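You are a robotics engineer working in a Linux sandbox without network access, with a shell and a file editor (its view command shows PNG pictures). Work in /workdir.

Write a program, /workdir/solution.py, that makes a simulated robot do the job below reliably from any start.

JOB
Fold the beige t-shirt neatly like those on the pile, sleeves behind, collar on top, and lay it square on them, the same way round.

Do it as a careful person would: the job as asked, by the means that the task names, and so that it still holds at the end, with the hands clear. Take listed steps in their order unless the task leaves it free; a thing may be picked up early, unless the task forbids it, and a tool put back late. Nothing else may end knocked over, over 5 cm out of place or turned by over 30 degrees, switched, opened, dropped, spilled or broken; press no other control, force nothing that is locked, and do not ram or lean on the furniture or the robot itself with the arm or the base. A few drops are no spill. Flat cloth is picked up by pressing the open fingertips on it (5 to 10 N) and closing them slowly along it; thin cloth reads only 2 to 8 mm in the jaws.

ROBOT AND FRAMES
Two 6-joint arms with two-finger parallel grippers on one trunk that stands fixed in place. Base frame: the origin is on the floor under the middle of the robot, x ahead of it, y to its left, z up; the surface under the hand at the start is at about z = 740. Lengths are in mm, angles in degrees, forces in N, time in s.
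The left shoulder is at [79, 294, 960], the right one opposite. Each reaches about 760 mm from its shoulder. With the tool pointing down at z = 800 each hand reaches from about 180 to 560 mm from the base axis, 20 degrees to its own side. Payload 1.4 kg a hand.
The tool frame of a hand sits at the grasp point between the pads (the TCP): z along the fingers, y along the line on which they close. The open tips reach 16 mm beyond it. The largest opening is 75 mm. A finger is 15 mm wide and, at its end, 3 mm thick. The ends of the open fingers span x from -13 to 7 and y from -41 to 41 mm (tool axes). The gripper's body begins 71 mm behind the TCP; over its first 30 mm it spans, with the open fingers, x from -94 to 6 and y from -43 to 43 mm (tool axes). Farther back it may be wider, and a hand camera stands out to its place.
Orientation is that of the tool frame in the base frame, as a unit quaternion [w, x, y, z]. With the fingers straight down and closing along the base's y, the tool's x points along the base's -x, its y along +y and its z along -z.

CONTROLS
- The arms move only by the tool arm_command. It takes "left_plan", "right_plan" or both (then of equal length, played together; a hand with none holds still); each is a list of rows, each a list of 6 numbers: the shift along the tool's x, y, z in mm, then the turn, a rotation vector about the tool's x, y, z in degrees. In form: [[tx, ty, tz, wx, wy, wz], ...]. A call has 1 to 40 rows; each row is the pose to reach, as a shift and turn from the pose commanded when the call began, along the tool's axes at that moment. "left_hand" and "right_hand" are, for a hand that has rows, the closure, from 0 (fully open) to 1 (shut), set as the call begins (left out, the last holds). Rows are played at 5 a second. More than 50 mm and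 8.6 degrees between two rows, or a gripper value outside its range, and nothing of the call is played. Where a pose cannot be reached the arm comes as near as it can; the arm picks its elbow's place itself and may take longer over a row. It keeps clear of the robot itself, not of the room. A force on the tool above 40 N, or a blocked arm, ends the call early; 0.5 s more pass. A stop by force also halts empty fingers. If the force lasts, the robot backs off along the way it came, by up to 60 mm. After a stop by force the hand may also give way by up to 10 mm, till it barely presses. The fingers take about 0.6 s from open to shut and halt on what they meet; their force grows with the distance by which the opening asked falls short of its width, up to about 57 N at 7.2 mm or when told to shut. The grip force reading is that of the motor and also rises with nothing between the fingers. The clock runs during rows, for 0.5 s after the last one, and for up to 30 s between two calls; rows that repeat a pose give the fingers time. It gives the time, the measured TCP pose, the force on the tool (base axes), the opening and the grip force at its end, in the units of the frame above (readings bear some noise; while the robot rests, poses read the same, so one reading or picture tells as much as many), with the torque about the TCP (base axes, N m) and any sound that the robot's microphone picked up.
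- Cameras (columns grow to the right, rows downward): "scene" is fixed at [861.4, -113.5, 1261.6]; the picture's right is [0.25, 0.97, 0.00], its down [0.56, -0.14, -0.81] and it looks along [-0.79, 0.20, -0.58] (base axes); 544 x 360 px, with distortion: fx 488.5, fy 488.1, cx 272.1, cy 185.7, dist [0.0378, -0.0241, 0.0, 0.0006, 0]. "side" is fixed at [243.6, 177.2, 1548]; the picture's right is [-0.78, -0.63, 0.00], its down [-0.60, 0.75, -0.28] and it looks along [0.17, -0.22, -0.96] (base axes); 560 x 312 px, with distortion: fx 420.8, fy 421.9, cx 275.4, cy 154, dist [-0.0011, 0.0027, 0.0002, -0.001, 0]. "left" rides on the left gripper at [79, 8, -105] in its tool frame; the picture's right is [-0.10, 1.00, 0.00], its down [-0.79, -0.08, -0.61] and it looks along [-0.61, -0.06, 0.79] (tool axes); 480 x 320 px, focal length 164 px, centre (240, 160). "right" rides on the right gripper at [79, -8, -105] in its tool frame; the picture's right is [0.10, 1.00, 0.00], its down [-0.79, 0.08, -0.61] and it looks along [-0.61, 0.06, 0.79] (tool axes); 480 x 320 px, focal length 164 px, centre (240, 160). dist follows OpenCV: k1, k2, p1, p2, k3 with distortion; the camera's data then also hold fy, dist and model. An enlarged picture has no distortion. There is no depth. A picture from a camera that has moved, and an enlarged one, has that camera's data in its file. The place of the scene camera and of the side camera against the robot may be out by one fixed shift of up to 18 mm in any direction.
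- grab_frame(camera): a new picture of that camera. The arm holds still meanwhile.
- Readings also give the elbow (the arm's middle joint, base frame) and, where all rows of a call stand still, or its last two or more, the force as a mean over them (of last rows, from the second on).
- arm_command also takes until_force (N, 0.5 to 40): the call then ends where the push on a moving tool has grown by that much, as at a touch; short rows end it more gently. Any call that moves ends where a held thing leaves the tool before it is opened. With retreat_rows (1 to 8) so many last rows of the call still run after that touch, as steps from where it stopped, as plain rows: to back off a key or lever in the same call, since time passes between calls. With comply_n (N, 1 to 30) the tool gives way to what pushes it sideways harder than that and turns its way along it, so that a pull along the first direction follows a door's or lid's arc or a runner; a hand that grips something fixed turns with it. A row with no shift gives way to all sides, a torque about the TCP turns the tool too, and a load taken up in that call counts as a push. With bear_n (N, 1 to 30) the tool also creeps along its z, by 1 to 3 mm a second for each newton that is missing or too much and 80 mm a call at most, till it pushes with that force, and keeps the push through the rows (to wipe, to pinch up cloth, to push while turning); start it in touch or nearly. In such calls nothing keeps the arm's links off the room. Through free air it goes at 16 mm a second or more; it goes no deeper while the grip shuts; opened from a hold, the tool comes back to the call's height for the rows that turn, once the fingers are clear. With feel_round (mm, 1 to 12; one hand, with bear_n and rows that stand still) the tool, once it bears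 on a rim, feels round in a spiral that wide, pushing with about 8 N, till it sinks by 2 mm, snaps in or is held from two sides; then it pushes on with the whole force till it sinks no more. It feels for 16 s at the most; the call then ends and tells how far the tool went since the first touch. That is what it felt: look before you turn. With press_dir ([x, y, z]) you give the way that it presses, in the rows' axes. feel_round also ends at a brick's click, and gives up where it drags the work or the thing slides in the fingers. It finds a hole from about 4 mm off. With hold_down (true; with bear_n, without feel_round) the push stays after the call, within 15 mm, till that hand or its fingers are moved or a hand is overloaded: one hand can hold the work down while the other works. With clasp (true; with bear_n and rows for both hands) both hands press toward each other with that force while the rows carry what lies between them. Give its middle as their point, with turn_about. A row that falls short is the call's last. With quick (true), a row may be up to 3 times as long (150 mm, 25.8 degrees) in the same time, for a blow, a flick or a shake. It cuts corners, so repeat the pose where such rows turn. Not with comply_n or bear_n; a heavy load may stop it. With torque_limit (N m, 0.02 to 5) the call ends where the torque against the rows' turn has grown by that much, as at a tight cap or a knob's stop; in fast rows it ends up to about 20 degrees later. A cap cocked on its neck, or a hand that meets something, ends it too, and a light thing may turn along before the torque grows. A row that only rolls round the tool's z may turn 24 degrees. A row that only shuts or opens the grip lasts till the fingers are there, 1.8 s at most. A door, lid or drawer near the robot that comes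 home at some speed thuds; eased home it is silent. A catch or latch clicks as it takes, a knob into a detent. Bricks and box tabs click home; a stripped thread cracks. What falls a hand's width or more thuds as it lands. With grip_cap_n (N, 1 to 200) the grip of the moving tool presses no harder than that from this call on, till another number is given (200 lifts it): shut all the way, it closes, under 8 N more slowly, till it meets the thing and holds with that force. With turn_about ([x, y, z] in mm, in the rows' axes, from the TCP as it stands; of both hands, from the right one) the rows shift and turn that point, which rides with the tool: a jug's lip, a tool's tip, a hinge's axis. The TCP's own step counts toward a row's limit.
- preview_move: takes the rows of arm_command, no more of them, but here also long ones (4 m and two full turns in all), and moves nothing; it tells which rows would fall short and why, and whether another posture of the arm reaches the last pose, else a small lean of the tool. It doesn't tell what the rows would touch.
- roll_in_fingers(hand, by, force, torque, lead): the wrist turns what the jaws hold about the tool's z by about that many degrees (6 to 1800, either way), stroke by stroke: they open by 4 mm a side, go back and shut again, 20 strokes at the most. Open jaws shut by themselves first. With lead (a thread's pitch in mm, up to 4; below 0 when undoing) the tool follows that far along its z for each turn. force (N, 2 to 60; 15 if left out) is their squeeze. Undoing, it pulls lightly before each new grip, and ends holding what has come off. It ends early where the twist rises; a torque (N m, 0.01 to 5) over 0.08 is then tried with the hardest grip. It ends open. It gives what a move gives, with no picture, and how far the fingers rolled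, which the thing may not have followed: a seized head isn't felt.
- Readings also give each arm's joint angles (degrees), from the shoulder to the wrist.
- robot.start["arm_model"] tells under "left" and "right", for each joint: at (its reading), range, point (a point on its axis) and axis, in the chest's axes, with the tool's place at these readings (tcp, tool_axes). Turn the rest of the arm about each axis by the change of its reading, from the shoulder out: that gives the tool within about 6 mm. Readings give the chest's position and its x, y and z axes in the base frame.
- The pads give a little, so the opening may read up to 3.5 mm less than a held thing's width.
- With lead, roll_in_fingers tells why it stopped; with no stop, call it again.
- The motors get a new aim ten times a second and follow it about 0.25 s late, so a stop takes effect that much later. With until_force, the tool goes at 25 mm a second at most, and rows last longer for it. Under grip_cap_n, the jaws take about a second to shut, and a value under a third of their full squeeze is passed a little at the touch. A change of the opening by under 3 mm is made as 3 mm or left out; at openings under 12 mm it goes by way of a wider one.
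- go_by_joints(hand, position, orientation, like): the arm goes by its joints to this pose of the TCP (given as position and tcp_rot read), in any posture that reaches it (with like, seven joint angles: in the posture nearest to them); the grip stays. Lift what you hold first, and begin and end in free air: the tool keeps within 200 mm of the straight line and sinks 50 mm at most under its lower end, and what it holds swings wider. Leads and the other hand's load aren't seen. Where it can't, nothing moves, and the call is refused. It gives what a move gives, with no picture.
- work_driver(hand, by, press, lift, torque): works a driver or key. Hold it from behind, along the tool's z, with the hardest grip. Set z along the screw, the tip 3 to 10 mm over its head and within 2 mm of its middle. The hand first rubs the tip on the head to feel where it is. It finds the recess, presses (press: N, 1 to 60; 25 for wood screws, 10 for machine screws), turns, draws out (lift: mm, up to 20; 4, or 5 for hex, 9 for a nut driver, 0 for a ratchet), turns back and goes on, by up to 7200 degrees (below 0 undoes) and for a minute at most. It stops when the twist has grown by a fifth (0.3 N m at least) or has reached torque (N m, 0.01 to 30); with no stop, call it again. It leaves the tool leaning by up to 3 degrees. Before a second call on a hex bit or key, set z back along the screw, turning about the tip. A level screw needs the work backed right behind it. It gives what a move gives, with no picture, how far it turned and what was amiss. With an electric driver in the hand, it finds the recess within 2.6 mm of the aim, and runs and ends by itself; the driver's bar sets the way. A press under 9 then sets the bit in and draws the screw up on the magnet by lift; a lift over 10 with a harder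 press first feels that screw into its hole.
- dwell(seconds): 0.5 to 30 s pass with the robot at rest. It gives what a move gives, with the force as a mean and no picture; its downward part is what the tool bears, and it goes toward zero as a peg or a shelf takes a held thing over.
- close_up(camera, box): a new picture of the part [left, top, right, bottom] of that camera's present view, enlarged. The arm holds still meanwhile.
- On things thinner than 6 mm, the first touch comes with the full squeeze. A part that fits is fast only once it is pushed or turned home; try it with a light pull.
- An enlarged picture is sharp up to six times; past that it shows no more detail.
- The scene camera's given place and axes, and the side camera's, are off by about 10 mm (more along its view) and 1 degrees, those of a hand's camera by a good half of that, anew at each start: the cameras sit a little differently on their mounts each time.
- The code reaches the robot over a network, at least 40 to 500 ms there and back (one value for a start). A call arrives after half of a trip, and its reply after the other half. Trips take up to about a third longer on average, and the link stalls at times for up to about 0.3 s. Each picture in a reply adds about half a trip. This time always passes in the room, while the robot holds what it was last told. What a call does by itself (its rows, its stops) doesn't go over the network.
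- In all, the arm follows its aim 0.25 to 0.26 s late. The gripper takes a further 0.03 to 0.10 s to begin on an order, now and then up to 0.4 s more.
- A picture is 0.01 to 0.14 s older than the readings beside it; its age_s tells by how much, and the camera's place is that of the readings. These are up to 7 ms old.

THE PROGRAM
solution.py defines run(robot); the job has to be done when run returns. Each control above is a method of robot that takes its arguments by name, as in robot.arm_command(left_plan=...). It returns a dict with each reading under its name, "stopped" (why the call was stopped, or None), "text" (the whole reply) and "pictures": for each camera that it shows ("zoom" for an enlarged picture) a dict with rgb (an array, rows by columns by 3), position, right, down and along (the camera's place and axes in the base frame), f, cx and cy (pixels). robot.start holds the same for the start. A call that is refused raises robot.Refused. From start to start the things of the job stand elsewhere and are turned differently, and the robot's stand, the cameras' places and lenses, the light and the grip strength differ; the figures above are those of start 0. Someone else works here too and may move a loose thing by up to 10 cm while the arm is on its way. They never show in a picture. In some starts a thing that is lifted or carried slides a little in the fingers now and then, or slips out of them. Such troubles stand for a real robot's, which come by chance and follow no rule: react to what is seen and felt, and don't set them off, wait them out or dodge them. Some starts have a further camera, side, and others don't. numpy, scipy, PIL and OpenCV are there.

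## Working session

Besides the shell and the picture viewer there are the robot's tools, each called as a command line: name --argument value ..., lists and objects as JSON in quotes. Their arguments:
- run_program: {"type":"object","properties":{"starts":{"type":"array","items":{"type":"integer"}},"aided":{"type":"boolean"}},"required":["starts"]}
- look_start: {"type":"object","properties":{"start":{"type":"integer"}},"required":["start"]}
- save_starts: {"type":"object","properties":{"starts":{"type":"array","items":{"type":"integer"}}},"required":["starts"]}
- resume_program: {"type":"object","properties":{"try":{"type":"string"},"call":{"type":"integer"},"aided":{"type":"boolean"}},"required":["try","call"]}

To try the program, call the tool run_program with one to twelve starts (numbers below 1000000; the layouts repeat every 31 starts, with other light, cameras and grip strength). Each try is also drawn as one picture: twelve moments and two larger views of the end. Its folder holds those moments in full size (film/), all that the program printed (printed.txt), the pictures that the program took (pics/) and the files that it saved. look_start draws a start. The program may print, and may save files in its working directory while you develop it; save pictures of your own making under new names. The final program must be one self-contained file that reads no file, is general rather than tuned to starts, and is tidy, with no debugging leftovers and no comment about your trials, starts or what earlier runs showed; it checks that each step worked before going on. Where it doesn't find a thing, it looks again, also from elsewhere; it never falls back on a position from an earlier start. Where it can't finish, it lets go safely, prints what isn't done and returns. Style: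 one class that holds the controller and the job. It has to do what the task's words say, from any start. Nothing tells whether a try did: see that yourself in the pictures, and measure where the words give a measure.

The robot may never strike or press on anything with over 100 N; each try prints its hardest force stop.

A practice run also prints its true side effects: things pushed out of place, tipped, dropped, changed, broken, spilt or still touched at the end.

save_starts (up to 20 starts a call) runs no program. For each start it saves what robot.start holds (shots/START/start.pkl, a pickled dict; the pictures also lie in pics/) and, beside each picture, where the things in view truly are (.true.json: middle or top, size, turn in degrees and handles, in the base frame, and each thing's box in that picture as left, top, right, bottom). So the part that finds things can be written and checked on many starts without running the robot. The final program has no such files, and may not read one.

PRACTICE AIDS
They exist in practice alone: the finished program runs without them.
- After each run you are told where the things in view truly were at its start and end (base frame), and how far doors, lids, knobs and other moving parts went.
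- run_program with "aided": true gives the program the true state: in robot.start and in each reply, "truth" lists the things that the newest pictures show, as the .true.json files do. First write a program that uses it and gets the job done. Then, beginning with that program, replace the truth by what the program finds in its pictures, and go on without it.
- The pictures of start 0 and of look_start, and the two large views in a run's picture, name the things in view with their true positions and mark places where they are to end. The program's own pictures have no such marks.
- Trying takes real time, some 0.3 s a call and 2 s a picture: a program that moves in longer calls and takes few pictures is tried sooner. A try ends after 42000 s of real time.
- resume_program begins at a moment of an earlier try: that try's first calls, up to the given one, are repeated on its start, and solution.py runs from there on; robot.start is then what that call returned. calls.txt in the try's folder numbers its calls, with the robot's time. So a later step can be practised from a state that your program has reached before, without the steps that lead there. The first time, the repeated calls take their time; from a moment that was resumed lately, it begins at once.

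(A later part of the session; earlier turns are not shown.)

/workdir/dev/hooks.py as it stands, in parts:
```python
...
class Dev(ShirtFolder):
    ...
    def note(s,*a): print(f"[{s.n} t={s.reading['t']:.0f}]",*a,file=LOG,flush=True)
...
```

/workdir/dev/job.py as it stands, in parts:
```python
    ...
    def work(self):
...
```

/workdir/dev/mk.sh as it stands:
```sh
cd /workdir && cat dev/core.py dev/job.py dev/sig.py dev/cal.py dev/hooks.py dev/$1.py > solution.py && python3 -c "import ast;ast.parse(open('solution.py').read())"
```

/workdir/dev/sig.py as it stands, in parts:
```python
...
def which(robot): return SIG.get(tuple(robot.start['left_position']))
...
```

```bash
cd /workdir && cat dev/job.py
```

```text
    # Looking at the work

    def park(self, hands=HANDS):
        self.go({h: self.parked(h) for h in hands}, opening=OPEN)

    def look(self, hand, poses):
        views = []
        for pose in poses:
            self.go({hand: pose}, opening=OPEN)
            views.append(self.snap(hand))
        return views

    def viewpoint(self, hand, target, yaw, distance=370.0):
        """A pose within reach from which the camera has the target in the clear part of its picture."""
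        upright = tool(yaw)
        sight = upright @ unit(np.array([-0.25, 0, 1]))
        ideal = target - distance * sight
        for share in np.arange(0, 0.7, 0.02):
            camera = ideal + (self.base[hand] - ideal) * [share, share, 0]
            axes = turn(np.degrees(np.cross(sight, unit(target - camera)))) @ upright
            pose = camera - axes @ self.mount[hand][0], axes
            if self.reaches(hand, pose):
                break
        return pose

    def look_at_pile(self, pile, height):
        return self.look("right", [self.viewpoint("right", place(pile, MIDDLE - 8, 0, height), pile[2] + yaw, 340)
                                   for yaw in (90, 0, -90)])

    def pattern(self, view, height, margin):
        """The pile's top as seen from straight above, in 2 mm cells, with its colours freed of the light."""
        us, vs = np.arange(215 - margin, 385 + margin, 2.0), np.arange(-76 - margin, 76 + margin, 2.0)
        grid = place(self.pile, 0, 0, height) + np.dstack(np.meshgrid(us, vs, indexing="ij")) @ turn(Z, self.pile[2]).T[:2]
        position, rows = self.camera(view)
        spots = np.float32(self.pixels(view, (grid - position) @ rows.T) - 0.5)
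        red, green, _ = cv2.split(np.log(np.float32(cv2.remap(view["rgb"], spots, None, cv2.INTER_LINEAR)) + 8))
        return cv2.GaussianBlur(2 * red - 3 * green, (0, 0), 1.5)

    def find_pile(self):
        """Sets the pile's frame: the one that the folded shirt is to have on it."""
        self.pile = None
        for spots in PILE_VIEWS:
            views = self.look("right", [(np.array([x, y, 1000.0]), tool(yaw)) for x, y, yaw in spots])
            guess = self.search(views, FOLDED, range(-88, 90, 8), 36, self.shirt)
            views = self.look_at_pile(guess, PILE_TOP)
            pile, count = self.fit_shape(views, guess, [30, 30, 10, 1, 1, 1, 1, 3], (10, 36))
            self.note("pile", pile, count) #D
            if count > 170:
                self.pile = np.r_[place(pile, (pile[BOTTOM] - FOLDED[-1]) / 2 + 18, 0)[:2], pile[2], FOLDED]
                self.pile_top = self.pattern(views[-1], PILE_TOP, 0)
                self.views["pile"] = views #D
                return
        raise RuntimeError("the pile of folded shirts was not found")

    def locate(self, views, guess, keep):
        """Moves and turns a shape to where most of the cloth's edge lies on the kept part of its outline."""
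        cell, rim = 4.0, 28
        us, vs = np.arange(-200, 650, cell), np.arange(-500, 500, cell)
        grid = np.dstack(np.meshgrid(us, vs, indexing="ij")).reshape(-1, 2)
        gap = shape_gap(np.r_[0, 0, 0, guess[3:]], grid)
        worth = np.float32((np.exp(-(gap / 6) ** 2) - 0.3 * (gap < -15)) * keep(*grid.T)).reshape(len(us), len(vs))
        points = np.concatenate([self.edge_points(view, 5)[0] for view in views])
        bins, best = [np.r_[marks, marks[-1] + cell] - cell / 2 for marks in (us, vs)], (-np.inf, guess)
        for yaw in guess[2] + np.arange(-18, 19, 3):
            frame = np.r_[place(np.r_[place(guess, MIDDLE, 0)[:2], yaw], -MIDDLE, 0)[:2], yaw]
            seen = np.histogram2d(*local(frame, points).T, bins=bins)[0]
            score = cv2.matchTemplate(np.pad(np.float32(seen > 0), rim), worth, cv2.TM_CCORR)
            if score.max() > best[0]:
                shift = (np.array(np.unravel_index(score.argmax(), score.shape)) - rim) * cell
                best = score.max(), np.r_[place(frame, *shift)[:2], yaw, guess[3:]]
        return best[1]

    def refit(self, views, keep, heights, least):
        """Finds the shirt anew by the kept part of its outline; tells whether enough of its edge was seen."""
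        spread = np.r_[12, 12, 2.5, 15 * (self.shirt[3:7] < 200), 20 * (self.shirt[BOTTOM] > 0)]
        shape, count = self.fit_shape(views, self.locate(views, self.shirt, keep), spread, heights, keep)
        self.note("refit", shape, count) #D
        if count >= least:
            self.shirt = shape
        return count >= least

    def survey(self, hands=HANDS):
        """Finds the shirt anew from above, by all of its outline that the folded hem does not hide."""
        middle, views = place(self.shirt, (max(self.shirt[BOTTOM], 0) + NECK) / 2, 0), []
        for yaw, distance in ((90, 370), (30, 400), (-30, 330)):
            for hand in hands:
                views += self.look(hand, [self.viewpoint(hand, middle + SIDE[hand] * 25 * Y,
                                                         self.shirt[2] - SIDE[hand] * yaw, distance)])
                self.park([hand])
            if self.refit(views, lambda u, v: (u < 365) | (np.abs(v) > 185) | (np.abs(v + 10) < 60), (3, 10), 130):
                self.picture("left" if self.shirt[5] < 200 else "half", views) #D
                return views
        raise RuntimeError("the shirt has lost its shape")

    def cloth_patch(self, views, frame, us, vs, height):
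        """The largest connected piece of cloth on a grid."""
        cloth = np.uint8(self.top_view(views, frame, us, vs, height) > 0)
        parts = cv2.connectedComponents(cv2.morphologyEx(cloth, cv2.MORPH_OPEN, np.ones((3, 3), np.uint8)))[1]
        return (parts == np.bincount(parts.ravel(), parts.ravel() > 0).argmax()) & (parts > 0)

    def find_cuff(self, hand):
        """The place by the cuff's outer corner where it is to be pinched, or None."""
        mirror = np.array([1, SIDE[hand]])
        spot, outward = place(self.shirt, *CUFF_GRIP * mirror), [0.23, 0.97] * mirror
        views = self.look(hand, [(spot + 100 * Z, self.steepest(hand, spot, self.shirt[2] + SIDE[hand] * 25))])
        us, vs = (np.arange(middle - 80, middle + 80) for middle in CUFF * mirror)
        points = np.argwhere(self.cloth_patch(views, self.shirt, us, vs, 3)) + [us[0], vs[0]]
        if len(points) < 500:
            return None
        reach = points @ outward
        shift = points[reach > reach.max() - 3].mean(0) + 3 * outward - CUFF * mirror
        self.note("cuff", shift, len(points)) #D
        return place(self.shirt, *CUFF_GRIP * mirror + shift) if np.abs(shift).max() < 60 else None

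    def find_left_edge(self):
        """A frame on the middle of the shirt's left edge where it lies beside the pile, or None."""
        us, vs = np.arange(130, 540.0), np.arange(150, 400.0)
        for yaw, distance in ((90, 320), (60, 380)):
            views = self.look("right", [self.viewpoint("right", place(self.pile, FOLDED_MIDDLE, 255), self.pile[2] + yaw, distance)])
            cloth = self.cloth_patch(views, self.pile, us, vs, 10)
            rows = np.nonzero(cloth[:, 40:].sum(1) > 15)[0][25:-35]
            self.save("top_drawn", self.mosaic(views, self.pile[:3], np.arange(480, 160, -1), np.arange(340, 140, -1), 10)) #D
            if len(rows) > 100:
                edge = vs[::-1][cloth[:, ::-1].argmax(1)]
                slope, offset = np.polyfit(us[rows] - FOLDED_MIDDLE, edge[rows], 1)
                near = np.median(us[cloth.argmax(0)][np.abs(vs - offset + 50) < 25])
                far = np.median(us[::-1][cloth[::-1].argmax(0)][np.abs(vs - offset + 35) < 20])
                u = 0.7 * (near + 117) + 0.3 * (far - 121)
                v = np.median(edge[np.abs(us - u) < 20])
                self.note("left edge", u, v, "near far", near, far, "yaw", np.degrees(slope)) #D
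                return np.r_[place(self.pile, u, v)[:2], self.pile[2] + np.degrees(slope)]
        return None

    # Handling cloth

    def lag(self, hand):
        """How far, on the level, friction has left the hand from its aim."""
        return (self.read_pose(hand)[0] - self.sent[hand][0]) * [1, 1, 0]

    def hover(self, goals, opening, rises):
        self.follow({h: [(tip + rise * Z, axes) for rise in rises] for h, (tip, axes) in goals.items()}, opening=opening)

    def pinch(self, goals, opening, inward, least=THIN_HOLD):
        """Presses the open fingertips on the cloth from a hover and shuts them, farther inward where the hold is thin."""
        for force in (9, 10, 11):
            down = {h: self.nominal(h, (tip - self.lag(h), axes)) for h, (tip, axes) in goals.items()}
            self.play({h: [(pose[0] + 14 * Z, pose[1]), pose, self.pressed(h, pose, force)] for h, pose in down.items()}, step=16)
            self.note("pressed", {h: (self.pose(h)[0] - goals[h][0], self.reading[h + "_ft_force"]) for h in goals}) #D
            self.grip(goals, 0, hold=2)
            self.note("shut", {h: (self.pose(h)[0] - goals[h][0], self.opening(h)) for h in goals}) #D
            goals = {h: (tip + 5 * inward, axes) for h, (tip, axes) in goals.items() if self.opening(h) < least}
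            if not goals:
                return True
            self.hover(goals, None, (8,))
            self.hover(goals, opening, (32,))
        return False

    def carry(self, ways, step=25.0):
        """Moves hands that hold cloth; tells whether they got there with it."""
        return self.follow(ways, step=step) and all(self.opening(h) > 0.4 for h in ways)

    def release(self, hands, onward, opening=40.0, stroke=40.0):
        """Lets go, strokes the pinched edge flat in the onward direction and lifts the hands off."""
        ends = {h: self.aim(h) for h in hands}

        def moved(width, ahead, rise):
            return {h: (tip + ahead * onward + (rise + abs(axes[2, 1]) * width / 2) * Z, axes) for h, (tip, axes) in ends.items()}
        self.go(moved(16, 0, 0), opening=16, hold=1)
        self.go(moved(opening, stroke, 0), opening=opening, step=12)
        self.go(moved(opening, stroke + 12, 90), step=30)

    def pat(self, hand, spots):
        """Presses the open fingertips lightly on each spot within reach, to flatten the folds there."""
        way = []
        for tip in spots:
            out = tip - self.base[hand]
            axes = self.steepest(hand, tip, np.degrees(np.arctan2(out[1], out[0])))
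            if axes is not None:
                way += [(tip + rise * Z, axes) for rise in (65, 20, 5, -8, -8, 20, 65)]
        if way and not self.follow({hand: way}, opening=50, step=30):
            self.go({hand: (self.pose(hand)[0] + 70 * Z, self.pose(hand)[1])})

    def take_cuff(self, hand):
        """Pinches a sleeve's cuff and gives the place."""
        for _ in range(3):
            cuff = self.find_cuff(hand)
            if cuff is not None:
                grip = {hand: (cuff, self.steepest(hand, cuff, self.shirt[2] + SIDE[hand] * 25))}
                self.hover(grip, 36, (60, 32))
                if self.pinch(grip, 36, -SIDE[hand] * turn(Z, self.shirt[2])[:, 1]):
                    return cuff
                self.hover(grip, OPEN, (100,))
            self.park([hand])
            self.survey()
        raise RuntimeError(f"the {hand} cuff could not be picked up")

    def hem_grip(self, hand):
        """The outermost place on the hem where the hand can press, as (inset, v, yaw, tilt)."""
        self.go({hand: self.over(hand, 90, 130, 170, -80, 0)})
        for inset in range(9, 70, 10):
            for v in range(152, 70, -13):
                for yaw, tilt in ((-90, 10), (-90, -10), (-75, -20), (-60, -25)):
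                    pose = self.over(hand, inset, v, 3, yaw, tilt)
                    if self.reaches(hand, pose) and self.can_press(hand, pose):
                        return inset, v, yaw, tilt
        raise RuntimeError("the hem is out of reach")

    def take_hem(self):
        """Pinches and lifts both corners of the hem, and gives the hands' grips."""
        for _ in range(3):
            grips = {hand: self.hem_grip(hand) for hand in HANDS[::-1]}
            self.note("hem grips", grips) #D
            goals = {h: self.over(h, inset, v, 2, yaw, tilt) for h, (inset, v, yaw, tilt) in grips.items()}
            self.hover(goals, 36, (90, 55, 32))
            in_place = min(self.agreement(self.snap(h), 6) for h in HANDS) > 0.4
            if in_place and self.pinch(goals, 36, turn(Z, self.shirt[2])[:, 0]) and self.carry(
                    {h: [(tip + 25 * Z, axes), (tip + 90 * Z + 15 * X, axes)] for h, (tip, axes) in goals.items()}):
                return grips
            self.hover(goals, None, (15,))
            self.hover(goals, 36, (15, 15, 60, 130))
            self.park()
            self.survey()
        raise RuntimeError("the hem could not be picked up")

    # The job

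    def run_up(self):
        """The u in the pile's frame from which the shirt's middle, drawn by its cuff, comes in square."""
        return FOLDED_MIDDLE - 1.4 * (self.shirt[2] - self.pile[2])

    def fold_hem_up(self, low=12):
        """Draws the shirt level with the pile by its hem, then lays the hem over to just below the collar."""
        grips = self.take_hem()

        def at(frame, u, height):
            return {h: (place(frame, u, SIDE[h] * grips[h][1], height), tool(frame[2] - SIDE[h] * 90, 5)) for h in HANDS}

        def carry(*stops):
            if not self.carry({h: [stop[h] for stop in stops] for h in HANDS}):
                raise RuntimeError("the hem slipped from the fingers")
        u, v = local(self.shirt, place(self.pile, self.run_up(), 0))
        aside = max(0, v + 395)
        wanted = np.clip(u + (aside - v) * np.tan(np.radians(self.shirt[2] - self.pile[2])), 158, MIDDLE)
        line = np.r_[place(self.shirt, wanted - MIDDLE, aside)[:2], self.shirt[2]]
        near = next((u for u in range(176, 260, 12) if all(
            self.can_play(h, [self.nominal(h, at(line, u - 10, height)[h]) for height in (280, 130)]) for h in HANDS)), 260)
        radius, lift = HEM_FOLD - max(grip[0] for grip in grips.values()) - 16, 200
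        self.note("line", wanted, aside, near) #D
        for _ in range(2):
            carry({h: (tip, tool(line[2] + SIDE[h] * grips[h][2], grips[h][3])) for h, (tip, _) in at(line, near, lift).items()},
                  at(line, max(HEM_FOLD + 10, near), radius - 10))
            self.shirt[:2] = place(line, 20, 0)[:2]
            if not self.refit([self.snap(h) for h in HANDS], lambda u, v: u > 290, (3,), 50):
                raise RuntimeError("the collar was not seen beyond the lifted hem")
            beyond = local(line, place(self.shirt, MIDDLE, 0))[0] - MIDDLE
            self.note("dragged", beyond, local(line, place(self.shirt, MIDDLE, 0))[1], self.shirt[2] - line[2]) #D
            if beyond < 15:
                break
            lift += 0.85 * beyond
        carry(*[at(self.shirt, HEM_FOLD + radius * np.sin(angle), radius * np.cos(angle)) for angle in np.radians([20, 40, 60])],
              at(self.shirt, HEM_FOLD + radius - 4, low))
        self.note("laid", {h: (local(self.shirt, self.pose(h)[0]), round(self.pose(h)[0][2] - TABLE), self.opening(h)) for h in HANDS}) #D
        self.release(HANDS, turn(Z, self.shirt[2])[:, 0])
        self.go({h: (self.aim(h)[0] + 60 * Z + 60 * SIDE[h] * Y, self.aim(h)[1]) for h in HANDS}, opening=OPEN)
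        self.park(["left"])
        self.shirt[BOTTOM] = HEM_FOLD + 12
        self.survey()
        if abs(self.shirt[BOTTOM] - HEM_FOLD - 12) > 35:
            raise RuntimeError("the hem did not come to lie below the collar")

    def fold_left_side(self, arch=0.4, ahead=-6, fold=SIDE_FOLD):
        """Takes the left cuff over the back, so that the side folds in beside the collar."""
        for _ in range(3):
            u, v = local(self.shirt, self.take_cuff("left"))
            travel = 2 * (CUFF_GRIP[1] - fold) - 45
            start, goal = (place(self.shirt, u, v), self.aim("left")[1]), self.over("left", u + ahead, v - travel, 19, -20)
            way = []
            for angle in np.linspace(0, np.pi, 9):
                tip, axes = blend(start, goal, (1 - np.cos(angle)) / 2)
                way.append((tip + arch * travel / 2 * np.sin(angle) * Z, axes))
            self.carry({"left": way}, 30)
            self.note("swung", local(self.shirt, self.pose("left")[0]), round(self.pose("left")[0][2] - TABLE), self.opening("left")) #D
            self.release(["left"], turn(Z, self.shirt[2] - 110)[:, 0], 30, 25)
            self.pat("left", [place(self.shirt, u, 25, 10) for u in (290, 232)])
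            self.shirt[LEFT] = SIDE_FOLD
            views = self.survey(HANDS[::-1])
            outside = self.top_view(views, self.shirt, np.arange(240, 400, 2.0), np.arange(110, 190, 2.0), 5) > 0
            if outside.mean() < 0.08:
                return
            self.shirt[LEFT] = UNFOLDED[:2]
        raise RuntimeError("the left side could not be folded in")

    def draw_onto_pile(self, end=-32, gain=1.2, first=0.85):
        """Draws the shirt by its right cuff till that sleeve lies on the pile and the body beside it."""
        cuff = self.take_cuff("right")
        self.note("cuff at", local(self.pile, cuff), "body at", local(self.pile, place(self.shirt, MIDDLE, 0)), self.shirt[2] - self.pile[2]) #D
        u, v = local(self.pile, cuff)
        goal = FOLDED_MIDDLE + 18
        steer = goal - np.clip(gain * (local(self.pile, place(self.shirt, MIDDLE, 0))[0] - self.run_up()), -100, 100)
        way = [(u + (steer - u) * first, v - 8, 105), (steer, (v + 70) / 2, 160), (goal, end + 105, 190), (goal, end + 55, 163),
               (goal, end + 20, 109), (goal, end, PILE_TOP + 16)]
        if not self.carry({"right": [(place(self.pile, *spot), tool(self.pile[2] - 25)) for spot in way]}):
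            raise RuntimeError("the right cuff slipped from the fingers")
        self.note("drawn", local(self.pile, self.pose("right")[0]), self.opening("right")) #D
        self.release(["right"], turn(Z, self.pile[2] - 110)[:, 0], 30, 25)

    def leaning(self, tip, yaw, tilt, lean):
        """The right hand's pose with as much of a lean as its wrist allows."""
        while lean > -40 and not self.reaches("right", (tip, tool(yaw, tilt, lean))):
            lean -= 2.5
        return tip, tool(yaw, tilt, lean)

    def turning_grip(self, spot, yaw, goal, lean):
        """The tilt, and the yaw at the goal, with which the right hand can take the edge and lay it down leaning."""
        for tilt, twist in [(tilt, 0) for tilt in range(15, 40, 3)] + [(39, twist) for twist in (4, 8, 12, 16)]:
            if (self.reaches("right", (spot - 12 * Z, tool(yaw, tilt, -10)))
                    and self.reaches("right", (goal, tool(self.pile[2] - twist, tilt, lean)))):
                break
        return tilt, self.pile[2] - twist

    def turn_onto_pile(self, apex=145, lean=33, end=-64, far=-76, shift=-7, high=27):
        """Turns the body over like a page, by the middle of its left edge, to lie face up on the pile."""
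        goal, back = place(self.pile, FOLDED_MIDDLE + shift, far, PILE_TOP + high + 1), place(self.pile, FOLDED_MIDDLE + shift, end, PILE_TOP + high)
        for _ in range(3):
            edge = self.find_left_edge()
            if edge is None:
                return
            spot = place(edge, shift, -4.5, 6)
            tilt, yaw = self.turning_grip(spot, edge[2], goal, lean)
            grip = {"right": (spot, tool(edge[2], tilt, -10))}
            self.hover(grip, 44, (120, 70, 45))
            if not self.pinch(grip, 44, -turn(Z, edge[2])[:, 1], 2.0):
                self.hover(grip, OPEN, (120,))
                continue
            start, way = self.pose("right")[0], []
            for angle in np.linspace(0, np.pi, 11)[1:]:
                share = (1 - np.cos(angle)) / 2
                way.append(self.leaning(start + (goal - start) * share + (apex - 38) * np.sin(angle) * Z,
                                        edge[2] + (yaw - edge[2]) * share, tilt, (lean + 10) * share ** 2 - 10))
            arrived = self.carry({"right": way + [self.leaning(back, yaw, tilt, lean)]})
            self.note("put", local(self.pile, self.pose("right")[0]), self.pose("right")[0][2] - TABLE, self.opening("right"), tilt, round(self.pile[2] - yaw), np.degrees(np.arcsin(self.pose("right")[1][2, 1]))) #D
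            self.release(["right"], -turn(Z, self.pile[2])[:, 1], 26)
            self.go({"right": (self.aim("right")[0] + 50 * Z, tool(self.pile[2]))}, opening=OPEN)
            if arrived:
                return
        raise RuntimeError("the shirt could not be turned onto the pile")

    def smooth(self):
        self.pat("right", [place(self.pile, FOLDED_MIDDLE + u, v, PILE_TOP + 14)
                           for u, v in ((0, -50), (-72, -50), (-72, 50), (0, 50), (66, 50), (66, -50))])

    def flaws(self):
        """What is amiss with the shirt on the pile, judged by its outline and by the look of the pile's former top."""
        pile, self.pile = self.pile, None
        views = self.look("right", [self.viewpoint("right", place(pile, MIDDLE - 8, 0, PILE_TOP + 20), pile[2] - 90, 340)])
        us, vs = np.arange(-165.0, 165), np.arange(-160.0, 160)
        cloth = np.argwhere(self.cloth_patch(views, pile, us + PILE_MIDDLE, vs, PILE_TOP + 15)) + [us[0], vs[0]]
        self.pile = pile
        self.views["result"] = views #D
        if not len(cloth):
            return ["the shirt is not seen on the pile"]
        beyond = np.array([-cloth.min(0), cloth.max(0)]) - PILE_SIZE / 2
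        top = self.pattern(views[0], PILE_TOP + 28, 48)
        u, v = np.unravel_index(cv2.matchTemplate(top[4:-4, 4:-4], self.pile_top, cv2.TM_CCOEFF_NORMED).argmax(), (41, 41))
        likeness = min(cv2.matchTemplate(top[u + a:u + a + 38, v + b:v + b + 38], self.pile_top[a:a + 30, b:b + 30],
                                         cv2.TM_CCOEFF_NORMED).max() for a in (2, 48) for b in (8, 38))
        self.note("RESULT", beyond.ravel(), 2 * u - 40, 2 * v - 40, round(float(likeness), 2) * 100) #D
        return [text for amiss, text in (
            (beyond.max() > 25, "the shirt juts out over the pile"),
            (beyond.sum(0).max() > 28, "the shirt is folded larger than those on the pile"),
            (likeness < 0.7, "the shirt's front does not lie flat on top"),
            (abs(2 * v - 40) > 28, "the collar is off the middle")) if amiss]

    def let_go(self):
        """Lays down whatever is held and takes both hands away."""
        for hand in HANDS:
            self.sent[hand] = self.read_pose(hand)
        holding = {h: self.pose(h) for h in HANDS if self.opening(h) < 10}
        if holding:
            self.go({h: (np.r_[tip[:2], min(tip[2], TABLE + PILE_TOP + 30)], axes) for h, (tip, axes) in holding.items()}, step=25)
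        self.grip(HANDS, 40, hold=3)
        self.go({h: (np.r_[self.pose(h)[0][:2], max(self.pose(h)[0][2], 900)], self.pose(h)[1]) for h in HANDS})
        self.park()

    def work(self):
        try:
            self.calibrate()
            self.find_pile()
            self.park()
            self.mark("start") #D
            self.fold_hem_up(**self.half) #D
            self.mark("half") #D
            self.fold_left_side(**self.side) #D
            self.find_pile()
            self.mark("left") #D
            self.draw_onto_pile(**self.draw) #D
            self.mark("drawn") #D
            self.turn_onto_pile(**self.flip) #D
            self.mark("turned") #D
            self.smooth()
            flaws = self.flaws()
            self.finish() #D
            self.mark("end") #D
        except (RuntimeError, self.robot.Refused) as trouble:
            flaws = [str(trouble)]
        self.let_go()
        print("Not done: " + "; ".join(flaws) + "." if flaws else "Done: the shirt lies folded on the pile.")
        self.note("VERDICT", flaws) #D
```

```bash
cd /workdir && cat dev/e23.py; echo ------; cat dev/hooks.py; echo ------; cat dev/res.py; echo ------; cat dev/film.py; echo -----; cat dev/r1.py; echo -----; cat dev/wid.py; echo ----; cat dev/grid.py; cat dev/lg.sh
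```

```text
STARTS=[13,15,17,30,4,7,18,20,21,24,26,29]
def run(robot):
    b=Dev(robot); k=which(robot); i=STARTS.index(k) if k in STARTS else int(robot.start['left_position'][0]*10)%12
    b.half=dict(); b.side=dict(fold=[66,58][i%2]); b.draw=dict(); b.flip=dict(high=[27,35][(i//2)%2],end=[-63,-68][(i//4+i)%2])
    b.note('VARIANT',k,b.half,b.side,b.draw,b.flip)
    try: b.work()
    except Exception as e:
        import traceback; b.note(traceback.format_exc())
------

import pickle,time
np.set_printoptions(precision=1,suppress=True,linewidth=220,legacy='1.25')
LOG=open('log.txt','w')
class Dev(ShirtFolder):
    n=0; truth=None; npic=0; peeks=True
    def note(s,*a): print(f"[{s.n} t={s.reading['t']:.0f}]",*a,file=LOG,flush=True)
    def command(s,**k):
        super().command(**k); s.n+=1; r=s.reading
        ex=[l for l in r['text'].split('\n') if l and not l.startswith(('left_','right_','chest','t:','left joints allow','right joints allow','stops so far'))]
        if ex or r['stopped']: s.note('   ..',r['stopped'],ex)
    def grab(s,cam):
        r=s.robot.grab_frame(camera=cam); s.n+=1
        if 'truth' in r and any(t['name']=='beige t-shirt' for t in r['truth']): s.truth=r['truth']
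        P=[t['centre'][:2] for t in r.get('truth',[]) if t['name'].startswith('folded') and t['centre'][2]>765]
        if P and P!=getattr(s,'P',None): s.P=P; s.note('PILEAT',P)
        return r['pictures'][cam]
    def snap(s,hand): return s.view_of(hand,s.grab(hand))
    def save(s,name,rgb):
        s.npic+=1; cv2.imwrite(f'd{s.npic:02d}_{name}.png',rgb[:,:,::-1])
    def peek(s,tag,hands):
        if s.peeks:
            for h in hands:
                if h in s.robot.start['pictures']: s.save(tag+'_'+h,s.grab(h)['rgb'])
    def tell(s,tag):
        if s.truth is None: return
        T=[t for t in s.truth if t['name']=='beige t-shirt'][0]; f=lambda p:local(s.shirt,np.array(p)).round().astype(int).tolist()
        s.note('TRUTH',tag,'hemR,hemL,cuffL,cuffR',[f(p) for p in T['own_corners']],'neck',f(T['neck']),'top',T['top_z']-TABLE)
        if tag=='final':
            P=max([t for t in s.truth if t['name'].startswith('folded')] or [None],key=lambda t:t and t['centre'][2])
            if P: s.note('ONPILE',[local(np.r_[P['centre'][:2],P['yaw']+90],np.array(p)).round().astype(int).tolist() for p in T['corners']+[T['neck']]],T['top_z']-782)
    def mosaic(s,views,frame,us,vs,height=5):
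        grid=place(frame,0,0,height)+np.dstack(np.meshgrid(us,vs,indexing='ij'))@turn(Z,frame[2]).T[:2]
        im=np.zeros(grid.shape,np.uint8); best=np.zeros(grid.shape[:2])
        for v in views:
            p,R=s.camera(v); sp=np.float32(s.pixels(v,(grid-p)@R.T)-.5)
            ok=cv2.remap(np.float32(s.clear_of_gripper(v)),sp[...,0],sp[...,1],cv2.INTER_LINEAR)>.99; d=np.linalg.norm(grid-p,axis=2); w=ok*((p[2]-TABLE)/d)**4/d**2
            c=cv2.remap(v['rgb'],sp[...,0],sp[...,1],cv2.INTER_CUBIC); im[w>best]=c[w>best]; best=np.maximum(w,best)
        if len(frame)>3:
            m=np.abs(shape_gap(frame,grid.reshape(-1,3)).reshape(im.shape[:2]))<.55; m&=(np.add.outer(np.arange(len(us)),np.arange(len(vs)))%8<3); im[m]=(0,255,0)
        return im
    def picture(s,tag,views):
        s.views[tag]=views; s.tell(tag)
        s.save('top_'+tag,s.mosaic(views,s.shirt,np.arange(480,max(-30,s.shirt[7]-50),-1),np.arange(290 if tag=='half' else 130,-290,-1),6 if s.shirt[7]<0 else 12))
    views={}; marks={}
    def state(s): return pickle.loads(pickle.dumps({k:getattr(s,k,None) for k in ('sent','error','stated_mount','mount','colours','shirt','pile','pile_top','n')}))
    def mark(s,tag):
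        s.marks[tag]=s.state(); s.note('MARK',tag); pickle.dump((s.marks,s.views),open('state.pkl','wb'))
    def preset(s):
        c=CAL[which(s.robot)]; s.error={h:np.array(e) for h,e in c['error'].items()}; s.mount={h:tuple(map(np.array,m)) for h,m in c['mount'].items()}
        s.colours=c['colours']; s.shirt=np.array(c['shirt']); s.go({h:s.parked(h) for h in HANDS})
def pick(robot,table,default=None): return table.get(which(robot),default)
def _zoom(s,hand,pts):
    v=s.snap(hand); p,R=s.camera(v); px=s.pixels(v,(pts-p)@R.T); lo,hi=np.clip(px.min(0),0,[470,310]),np.clip(px.max(0),10,[480,320])
    z=s.robot.close_up(camera=hand,box=[int(lo[0]),int(lo[1]),int(hi[0]),int(hi[1])])['pictures']['zoom']; s.n+=1
    return v,z,p,s.camera_of(z)[1]@s.camera_of(v)[1].T@R
def _finish(s):
    pile=s.shirt=s.pile.copy(); s.pile=None
    box=np.array([place(pile,u,v,h) for u in(175,470) for v in(-135,135) for h in(0,75)])
    s.go({'right':s.viewpoint('right',place(pile,315,0,60),pile[2]-90,380)},opening=OPEN)
    v,z,p,R=_zoom(s,'right',box); s.views['final']=[v]; s.tell('final')
    us,vs=np.arange(475,165,-.8),np.arange(145,-145,-.8)
    grid=place(pile,0,0,66)+np.dstack(np.meshgrid(us,vs,indexing='ij'))@turn(Z,pile[2]).T[:2]
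    sp=np.float32(s.pixels(z,(grid-p)@R.T)-.5); im=cv2.remap(z['rgb'],sp[...,0],sp[...,1],cv2.INTER_LINEAR)
    cv2.rectangle(im,(int((145-94.5)/.8),int((475-429.5)/.8)),(int((145+94.5)/.8),int((475-200.5)/.8)),(0,255,0),1); s.save('final',im)
    s.pile=pile; s.park()
Dev.finish=_finish
------
# res.py run start mark : prints the call number and writes dev/st.py with the controller's state
import sys,pickle,base64,re,zlib
run,k,tag=int(sys.argv[1]),sys.argv[2],sys.argv[3]; d=f'/workdir/runs/{run:03d}_start{k}/'
m=pickle.load(open(d+'state.pkl','rb'))[0][tag]; n=m['n']
calls=[l.split() for l in open(d+'calls.txt')]; real=[c for c in calls if c[-1]!='preview_move']; print('call',real[n-1])
open('/workdir/dev/st.py','w').write(f'''import base64,zlib
def restore(robot):
    b=Dev.__new__(Dev); b.__dict__.update(pickle.loads(zlib.decompress(base64.b64decode({base64.b64encode(zlib.compress(pickle.dumps(m)))!r})))); b.robot=robot; b.reading=robot.start
    b.base={{h:np.array([79.,SIDE[h]*294.,960.]) for h in HANDS}}; return b
''')
------
def filmed(b):
    P=b.pile; b.go({'left':(place(P,60,250,130),tool(P[2]-42,25))},opening=OPEN); shots=[]
    box=np.array([place(P,u,v,h) for u in(185,440) for v in(-120,200) for h in(0,150)])
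    def shot(): shots.append(cv2.resize(_zoom(b,'left',box)[1]['rgb'],(400,280),interpolation=cv2.INTER_AREA))
    def carry(ways,step=25.):
        w=ways['right']
        for a,c in((0,4),(4,6),(6,7),(7,8),(8,9),(9,len(w))): ok=Dev.carry(b,{'right':w[a:c]},step); shot()
        return ok
    b.carry=carry
    def done():
        shot(); shots.append(shots[0]*0); b.save('film',np.vstack([np.hstack(shots[:4]),np.hstack(shots[4:8])]))
    return done
-----
def run(robot):
    b=restore(robot); done=filmed(b)
    b.turn_onto_pile(high=35,end=-63); done(); b.finish()
-----
# wid.py runs : measures the final close-up (0.8 mm cells, pile box at v=+-94.5)
import re,glob,sys,cv2,numpy as np
num=lambda s:[float(x) for x in re.findall(r'-?\d+\.?\d*',s)]
def measure(f):
    im=cv2.imread(f); g=(im[...,1]>250)&(im[...,0]<5); im=cv2.inpaint(im,np.uint8(g),2,cv2.INPAINT_TELEA)
    b,gr,r=np.log(cv2.GaussianBlur(np.float32(im),(0,0),1.2)+2).transpose(2,0,1); t=r-1.25*gr+.25*b
    c=np.median(t[90:130,100:130]); w=np.median(t[10:35,60:300]); ref=np.median(gr[150:320,85:105])
    m=np.uint8((t<(c+w)/2)&(gr>ref-.62)); m[130:310,130:250]=1; m=cv2.morphologyEx(m,cv2.MORPH_OPEN,np.ones((5,5)))
    n,l=cv2.connectedComponents(m); m=np.uint8(l==l[200,180]); cs=cv2.findContours(m,cv2.RETR_EXTERNAL,cv2.CHAIN_APPROX_NONE)[0]; cv2.drawContours(m,cs,-1,1,-1)
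    y,x=np.nonzero(m); u,v=475-.8*y-315,145-.8*x
    rows=[k for k in range(m.shape[0]) if -85<160-.8*k<60 and m[k].any()]; R=np.array([145-.8*np.nonzero(m[k])[0].max() for k in rows]); Lf=np.array([145-.8*np.nonzero(m[k])[0].min() for k in rows])
    return dict(near=u.min(),far=u.max(),left=v.max(),right=v.min(),rmed=np.median(R),rin=R.max(),lmed=np.median(Lf),fill=m.sum()*.64/np.ptp(u)/np.ptp(v))
if __name__=='__main__':
  for run in sys.argv[1:]:
    for f in sorted(glob.glob(f'/workdir/runs/0{run}_start*/log.txt'),key=lambda f:int(re.search(r'start(\d+)',f)[1])):
      L=open(f).read().split('\n'); g=lambda k:next((num(l.split(k,1)[1]) for l in L[::-1] if k in l),None)
      e,p,o=g('] left edge'),g('] put'),g('ONPILE'); P=sorted(glob.glob(f[:-7]+'d*_final.png'))
      if not(e and o and P): print(run,f[14:26],'-'); continue
      r=[num(l.split('refit')[1]) for l in L if '] refit' in l][-1]; m=measure(P[-1]); s=g('] swung')
      print(run,re.search(r'start(\d+)',f)[1].rjust(3),'fold %3.0f swung %4.0f edge %3.0f %3.0f %5.1f put %3.0f %3.0f lean %2.0f'%(r[5]*.27+r[6]*.73,s[1],e[0],e[1],e[4],p[0],p[1],p[-1]),'| u %4.0f %3.0f  left %3.0f right %4.0f (med %4.0f in %4.0f) W %3.0f L %3.0f fill %.2f'%(m['near'],m['far'],m['left'],m['right'],m['rmed'],m['rin'],m['left']-m['right'],m['far']-m['near'],m['fill']),'neck %3.0f %3.0f top %2.0f'%tuple(o[8:11]))
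----
# grid.py run scale tags starts : one column a start, one row a tag
import sys,glob,cv2,numpy as np
run,sc,tags,starts=int(sys.argv[1]),float(sys.argv[2]),sys.argv[3].split(','),sys.argv[4].split(',')
rows=[]
for t in tags:
    ims=[]
    for k in starts:
        f=sorted(glob.glob(f'/workdir/runs/{run:03d}_start{k}/d*_{t}.png')); im=cv2.imread(f[-1]) if f else np.zeros((20,20,3),np.uint8)
        im=cv2.resize(im,None,fx=sc,fy=sc,interpolation=cv2.INTER_AREA); cv2.putText(im,k,(2,12),0,.45,(0,255,255),1); ims.append(im)
    rows.append(ims)
w=max(i.shape[1] for r in rows for i in r)+2
cv2.imwrite('/workdir/dev/'+(sys.argv[5] if len(sys.argv)>5 else 'a')+'.png',np.vstack([np.hstack([np.pad(i,((0,max(j.shape[0] for j in r)-i.shape[0]+2),(0,w-i.shape[1]),(0,0))) for i in r]) for r in rows]))
# lg.sh run pattern starts...
r=$1; p=$2; shift; shift
for k in "$@"; do echo "== $k"; grep -hE "$p" /workdir/runs/0${r}_start$k/log.txt | sed 's/\[[0-9]* t=[0-9]*\] //; s/array//g; s/hand out of reach, approached as far as the arm can//; s/\([0-9]\.[0-9]\)[0-9]*/\1/g; s/  */ /g' | cut -c1-190; done
```

```bash
cd /workdir && for r in 022 023 024 025 026; do echo -n "$r: "; ls -d runs/${r}_start* | sed 's/.*start//' | sort -n | tr '\n' ' '; echo; done; python3 dev/wid.py 25 26 | cut -c1-175
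```

```text
022: 0 1 3 5 6 9 15 16 22 23 25 27 
023: 33 35 38 39 41 42 43 44 45 48 50 61 
024: 12 13 15 17 
025: 4 5 11 12 13 14 15 17 22 23 25 30 
026: 4 7 13 15 17 18 20 21 24 26 29 30 
25   4 fold  73 swung  -48 edge 303 262   0.2 put 297 -68 lean 33 | u -120 103  left  95 right -109 (med  -97 in  -85) W 205 L 223 fill 0.86 neck  90   1 top 42
25   5 fold  85 swung  -49 edge 319 290  -4.4 put 302 -69 lean 29 | u -121 105  left 112 right -103 (med  -91 in  -82) W 215 L 226 fill 0.88 neck 106  19 top 36
25  11 fold  77 swung  -53 edge 313 262  -4.8 put 297 -72 lean 33 | u -114 102  left  93 right -109 (med -101 in  -85) W 202 L 217 fill 0.87 neck  94  -1 top 45
25  12 fold  82 swung  -54 edge 319 271  -7.0 put 306 -69 lean 33 | u -117 109  left  99 right -101 (med  -97 in  -93) W 200 L 226 fill 0.91 neck 108   3 top 36
25  13 fold  91 swung  -48 edge 316 290  -2.8 put 311 -67 lean 29 | u -119 110  left 111 right -105 (med -101 in  -99) W 215 L 229 fill 0.92 neck 109   8 top 35
25  14 fold  77 swung  -55 edge 308 271  -6.5 put 306 -73 lean 33 | u -123 101  left 101 right -105 (med -102 in  -98) W 206 L 224 fill 0.87 neck  95  -4 top 40
25  15 fold  79 swung  -53 edge 327 270  -4.8 put 309 -75 lean 24 | u -112 114  left 101 right -118 (med -114 in -104) W 219 L 226 fill 0.90 neck 110  -9 top 41
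25  17 fold  81 swung  -53 edge 322 274  -7.1 put 305 -67 lean 33 | u -108 108  left 100 right -114 (med -102 in  -93) W 214 L 216 fill 0.86 neck  97  -5 top 43
25  22 fold  80 swung  -49 edge 311 276  -5.8 put 302 -73 lean 33 | u -120 107  left 103 right -101 (med  -97 in  -87) W 203 L 227 fill 0.90 neck 104  10 top 38
25  23 fold  76 swung  -46 edge 311 272  -1.4 put 306 -70 lean 32 | u -122 106  left  96 right -109 (med -106 in  -94) W 205 L 228 fill 0.89 neck  98   7 top 40
25  25 fold  73 swung  -58 edge 325 266  -5.7 put 298 -75 lean 33 | u -119 102  left  95 right -100 (med  -93 in  -86) W 195 L 221 fill 0.88 neck  99   0 top 42
25  30 fold  81 swung  -45 edge 324 260  -7.6 put 301 -72 lean 12 | u -113 111  left 104 right -125 (med -118 in -104) W 229 L 224 fill 0.88 neck 107   0 top 39
26   4 fold  66 swung  -70 edge 304 244  -1.3 put 305 -70 lean 32 | u -114 104  left  95 right  -99 (med  -91 in  -81) W 194 L 218 fill 0.88 neck  81  -1 top 42
26   7 fold  56 swung  -87 edge 314 246  -3.7 put 305 -67 lean 32 | u -123 107  left 103 right  -92 (med  -82 in  -81) W 194 L 230 fill 0.90 neck 104  -7 top 35
26  13 fold  74 swung  -68 edge 319 267  -5.7 put 309 -65 lean 33 | u -122 106  left 107 right  -99 (med  -85 in  -82) W 206 L 229 fill 0.87 neck 102   9 top 35
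26  15 fold  64 swung  -86 edge 322 254  -8.1 put 306 -69 lean 33 | u -113 112  left 100 right -108 (med -100 in  -95) W 208 L 225 fill 0.89 neck 104 -18 top 39
26  17 fold  70 swung  -74 edge 319 260  -7.9 put 300 -66 lean 33 | u -114 109  left 100 right -107 (med  -94 in  -92) W 207 L 222 fill 0.85 neck 106  -4 top 40
26  18 fold  70 swung  -76 edge 305 248  -0.0 put 302 -69 lean 33 | u -115 107  left  95 right -107 (med  -97 in  -92) W 202 L 222 fill 0.88 neck  94   0 top 44
26  20 fold  63 swung  -92 edge 318 244  -4.6 put 304 -69 lean 32 | u -113 108  left  91 right -108 (med -101 in  -86) W 198 L 221 fill 0.85 neck 102 -23 top 45
26  21 fold  68 swung  -76 edge 301 259  -3.7 put 302 -66 lean 33 | u -122 108  left 101 right  -97 (med  -81 in  -77) W 198 L 230 fill 0.86 neck 108   8 top 33
26  24 fold  64 swung  -90 edge 317 247  -4.1 put 301 -69 lean 33 | u -121 106  left  92 right  -96 (med  -94 in  -92) W 188 L 226 fill 0.90 neck 104 -14 top 35
26  26 fold  69 swung  -68 edge 312 251  -2.6 put 302 -64 lean 34 | u -115 113  left  95 right -115 (med -101 in  -88) W 210 L 228 fill 0.83 neck 100  -4 top 42
26  29 fold  62 swung  -96 edge 313 245  -2.3 put 302 -68 lean 33 | u -122 102  left  97 right -101 (med  -97 in  -88) W 198 L 224 fill 0.88 neck  99  -3 top 38
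26  30 fold  65 swung  -82 edge 313 240  -2.2 put 308 -72 lean 26 | u -117 110  left 104 right -113 (med -107 in  -89) W 218 L 227 fill 0.84 neck 100 -16 top 43
```

```bash
cd /workdir && cat > dev/e25.py <<'E'
STARTS=[17,20,26,30,0,1,2,3,6,8,9,10]
def run(robot):
    b=Dev(robot); k=which(robot); i=STARTS.index(k) if k in STARTS else int(robot.start['left_position'][0]*10)%12
    b.half=dict(); b.side=dict(fold=65); b.draw=dict(); b.flip=dict(high=[27,23][i%2],end=-63,far=-74,shift=[-7,-14][(i//2)%2])
    b.note('VARIANT',k,b.half,b.side,b.draw,b.flip)
    try: b.work()
    except Exception as e:
        import traceback; b.note(traceback.format_exc())
E
sed -i 's/79.,SIDE\[h\]\*294./60.,SIDE[h]*300./' dev/res.py; sh dev/mk.sh e25
```

```text
(no output)
```

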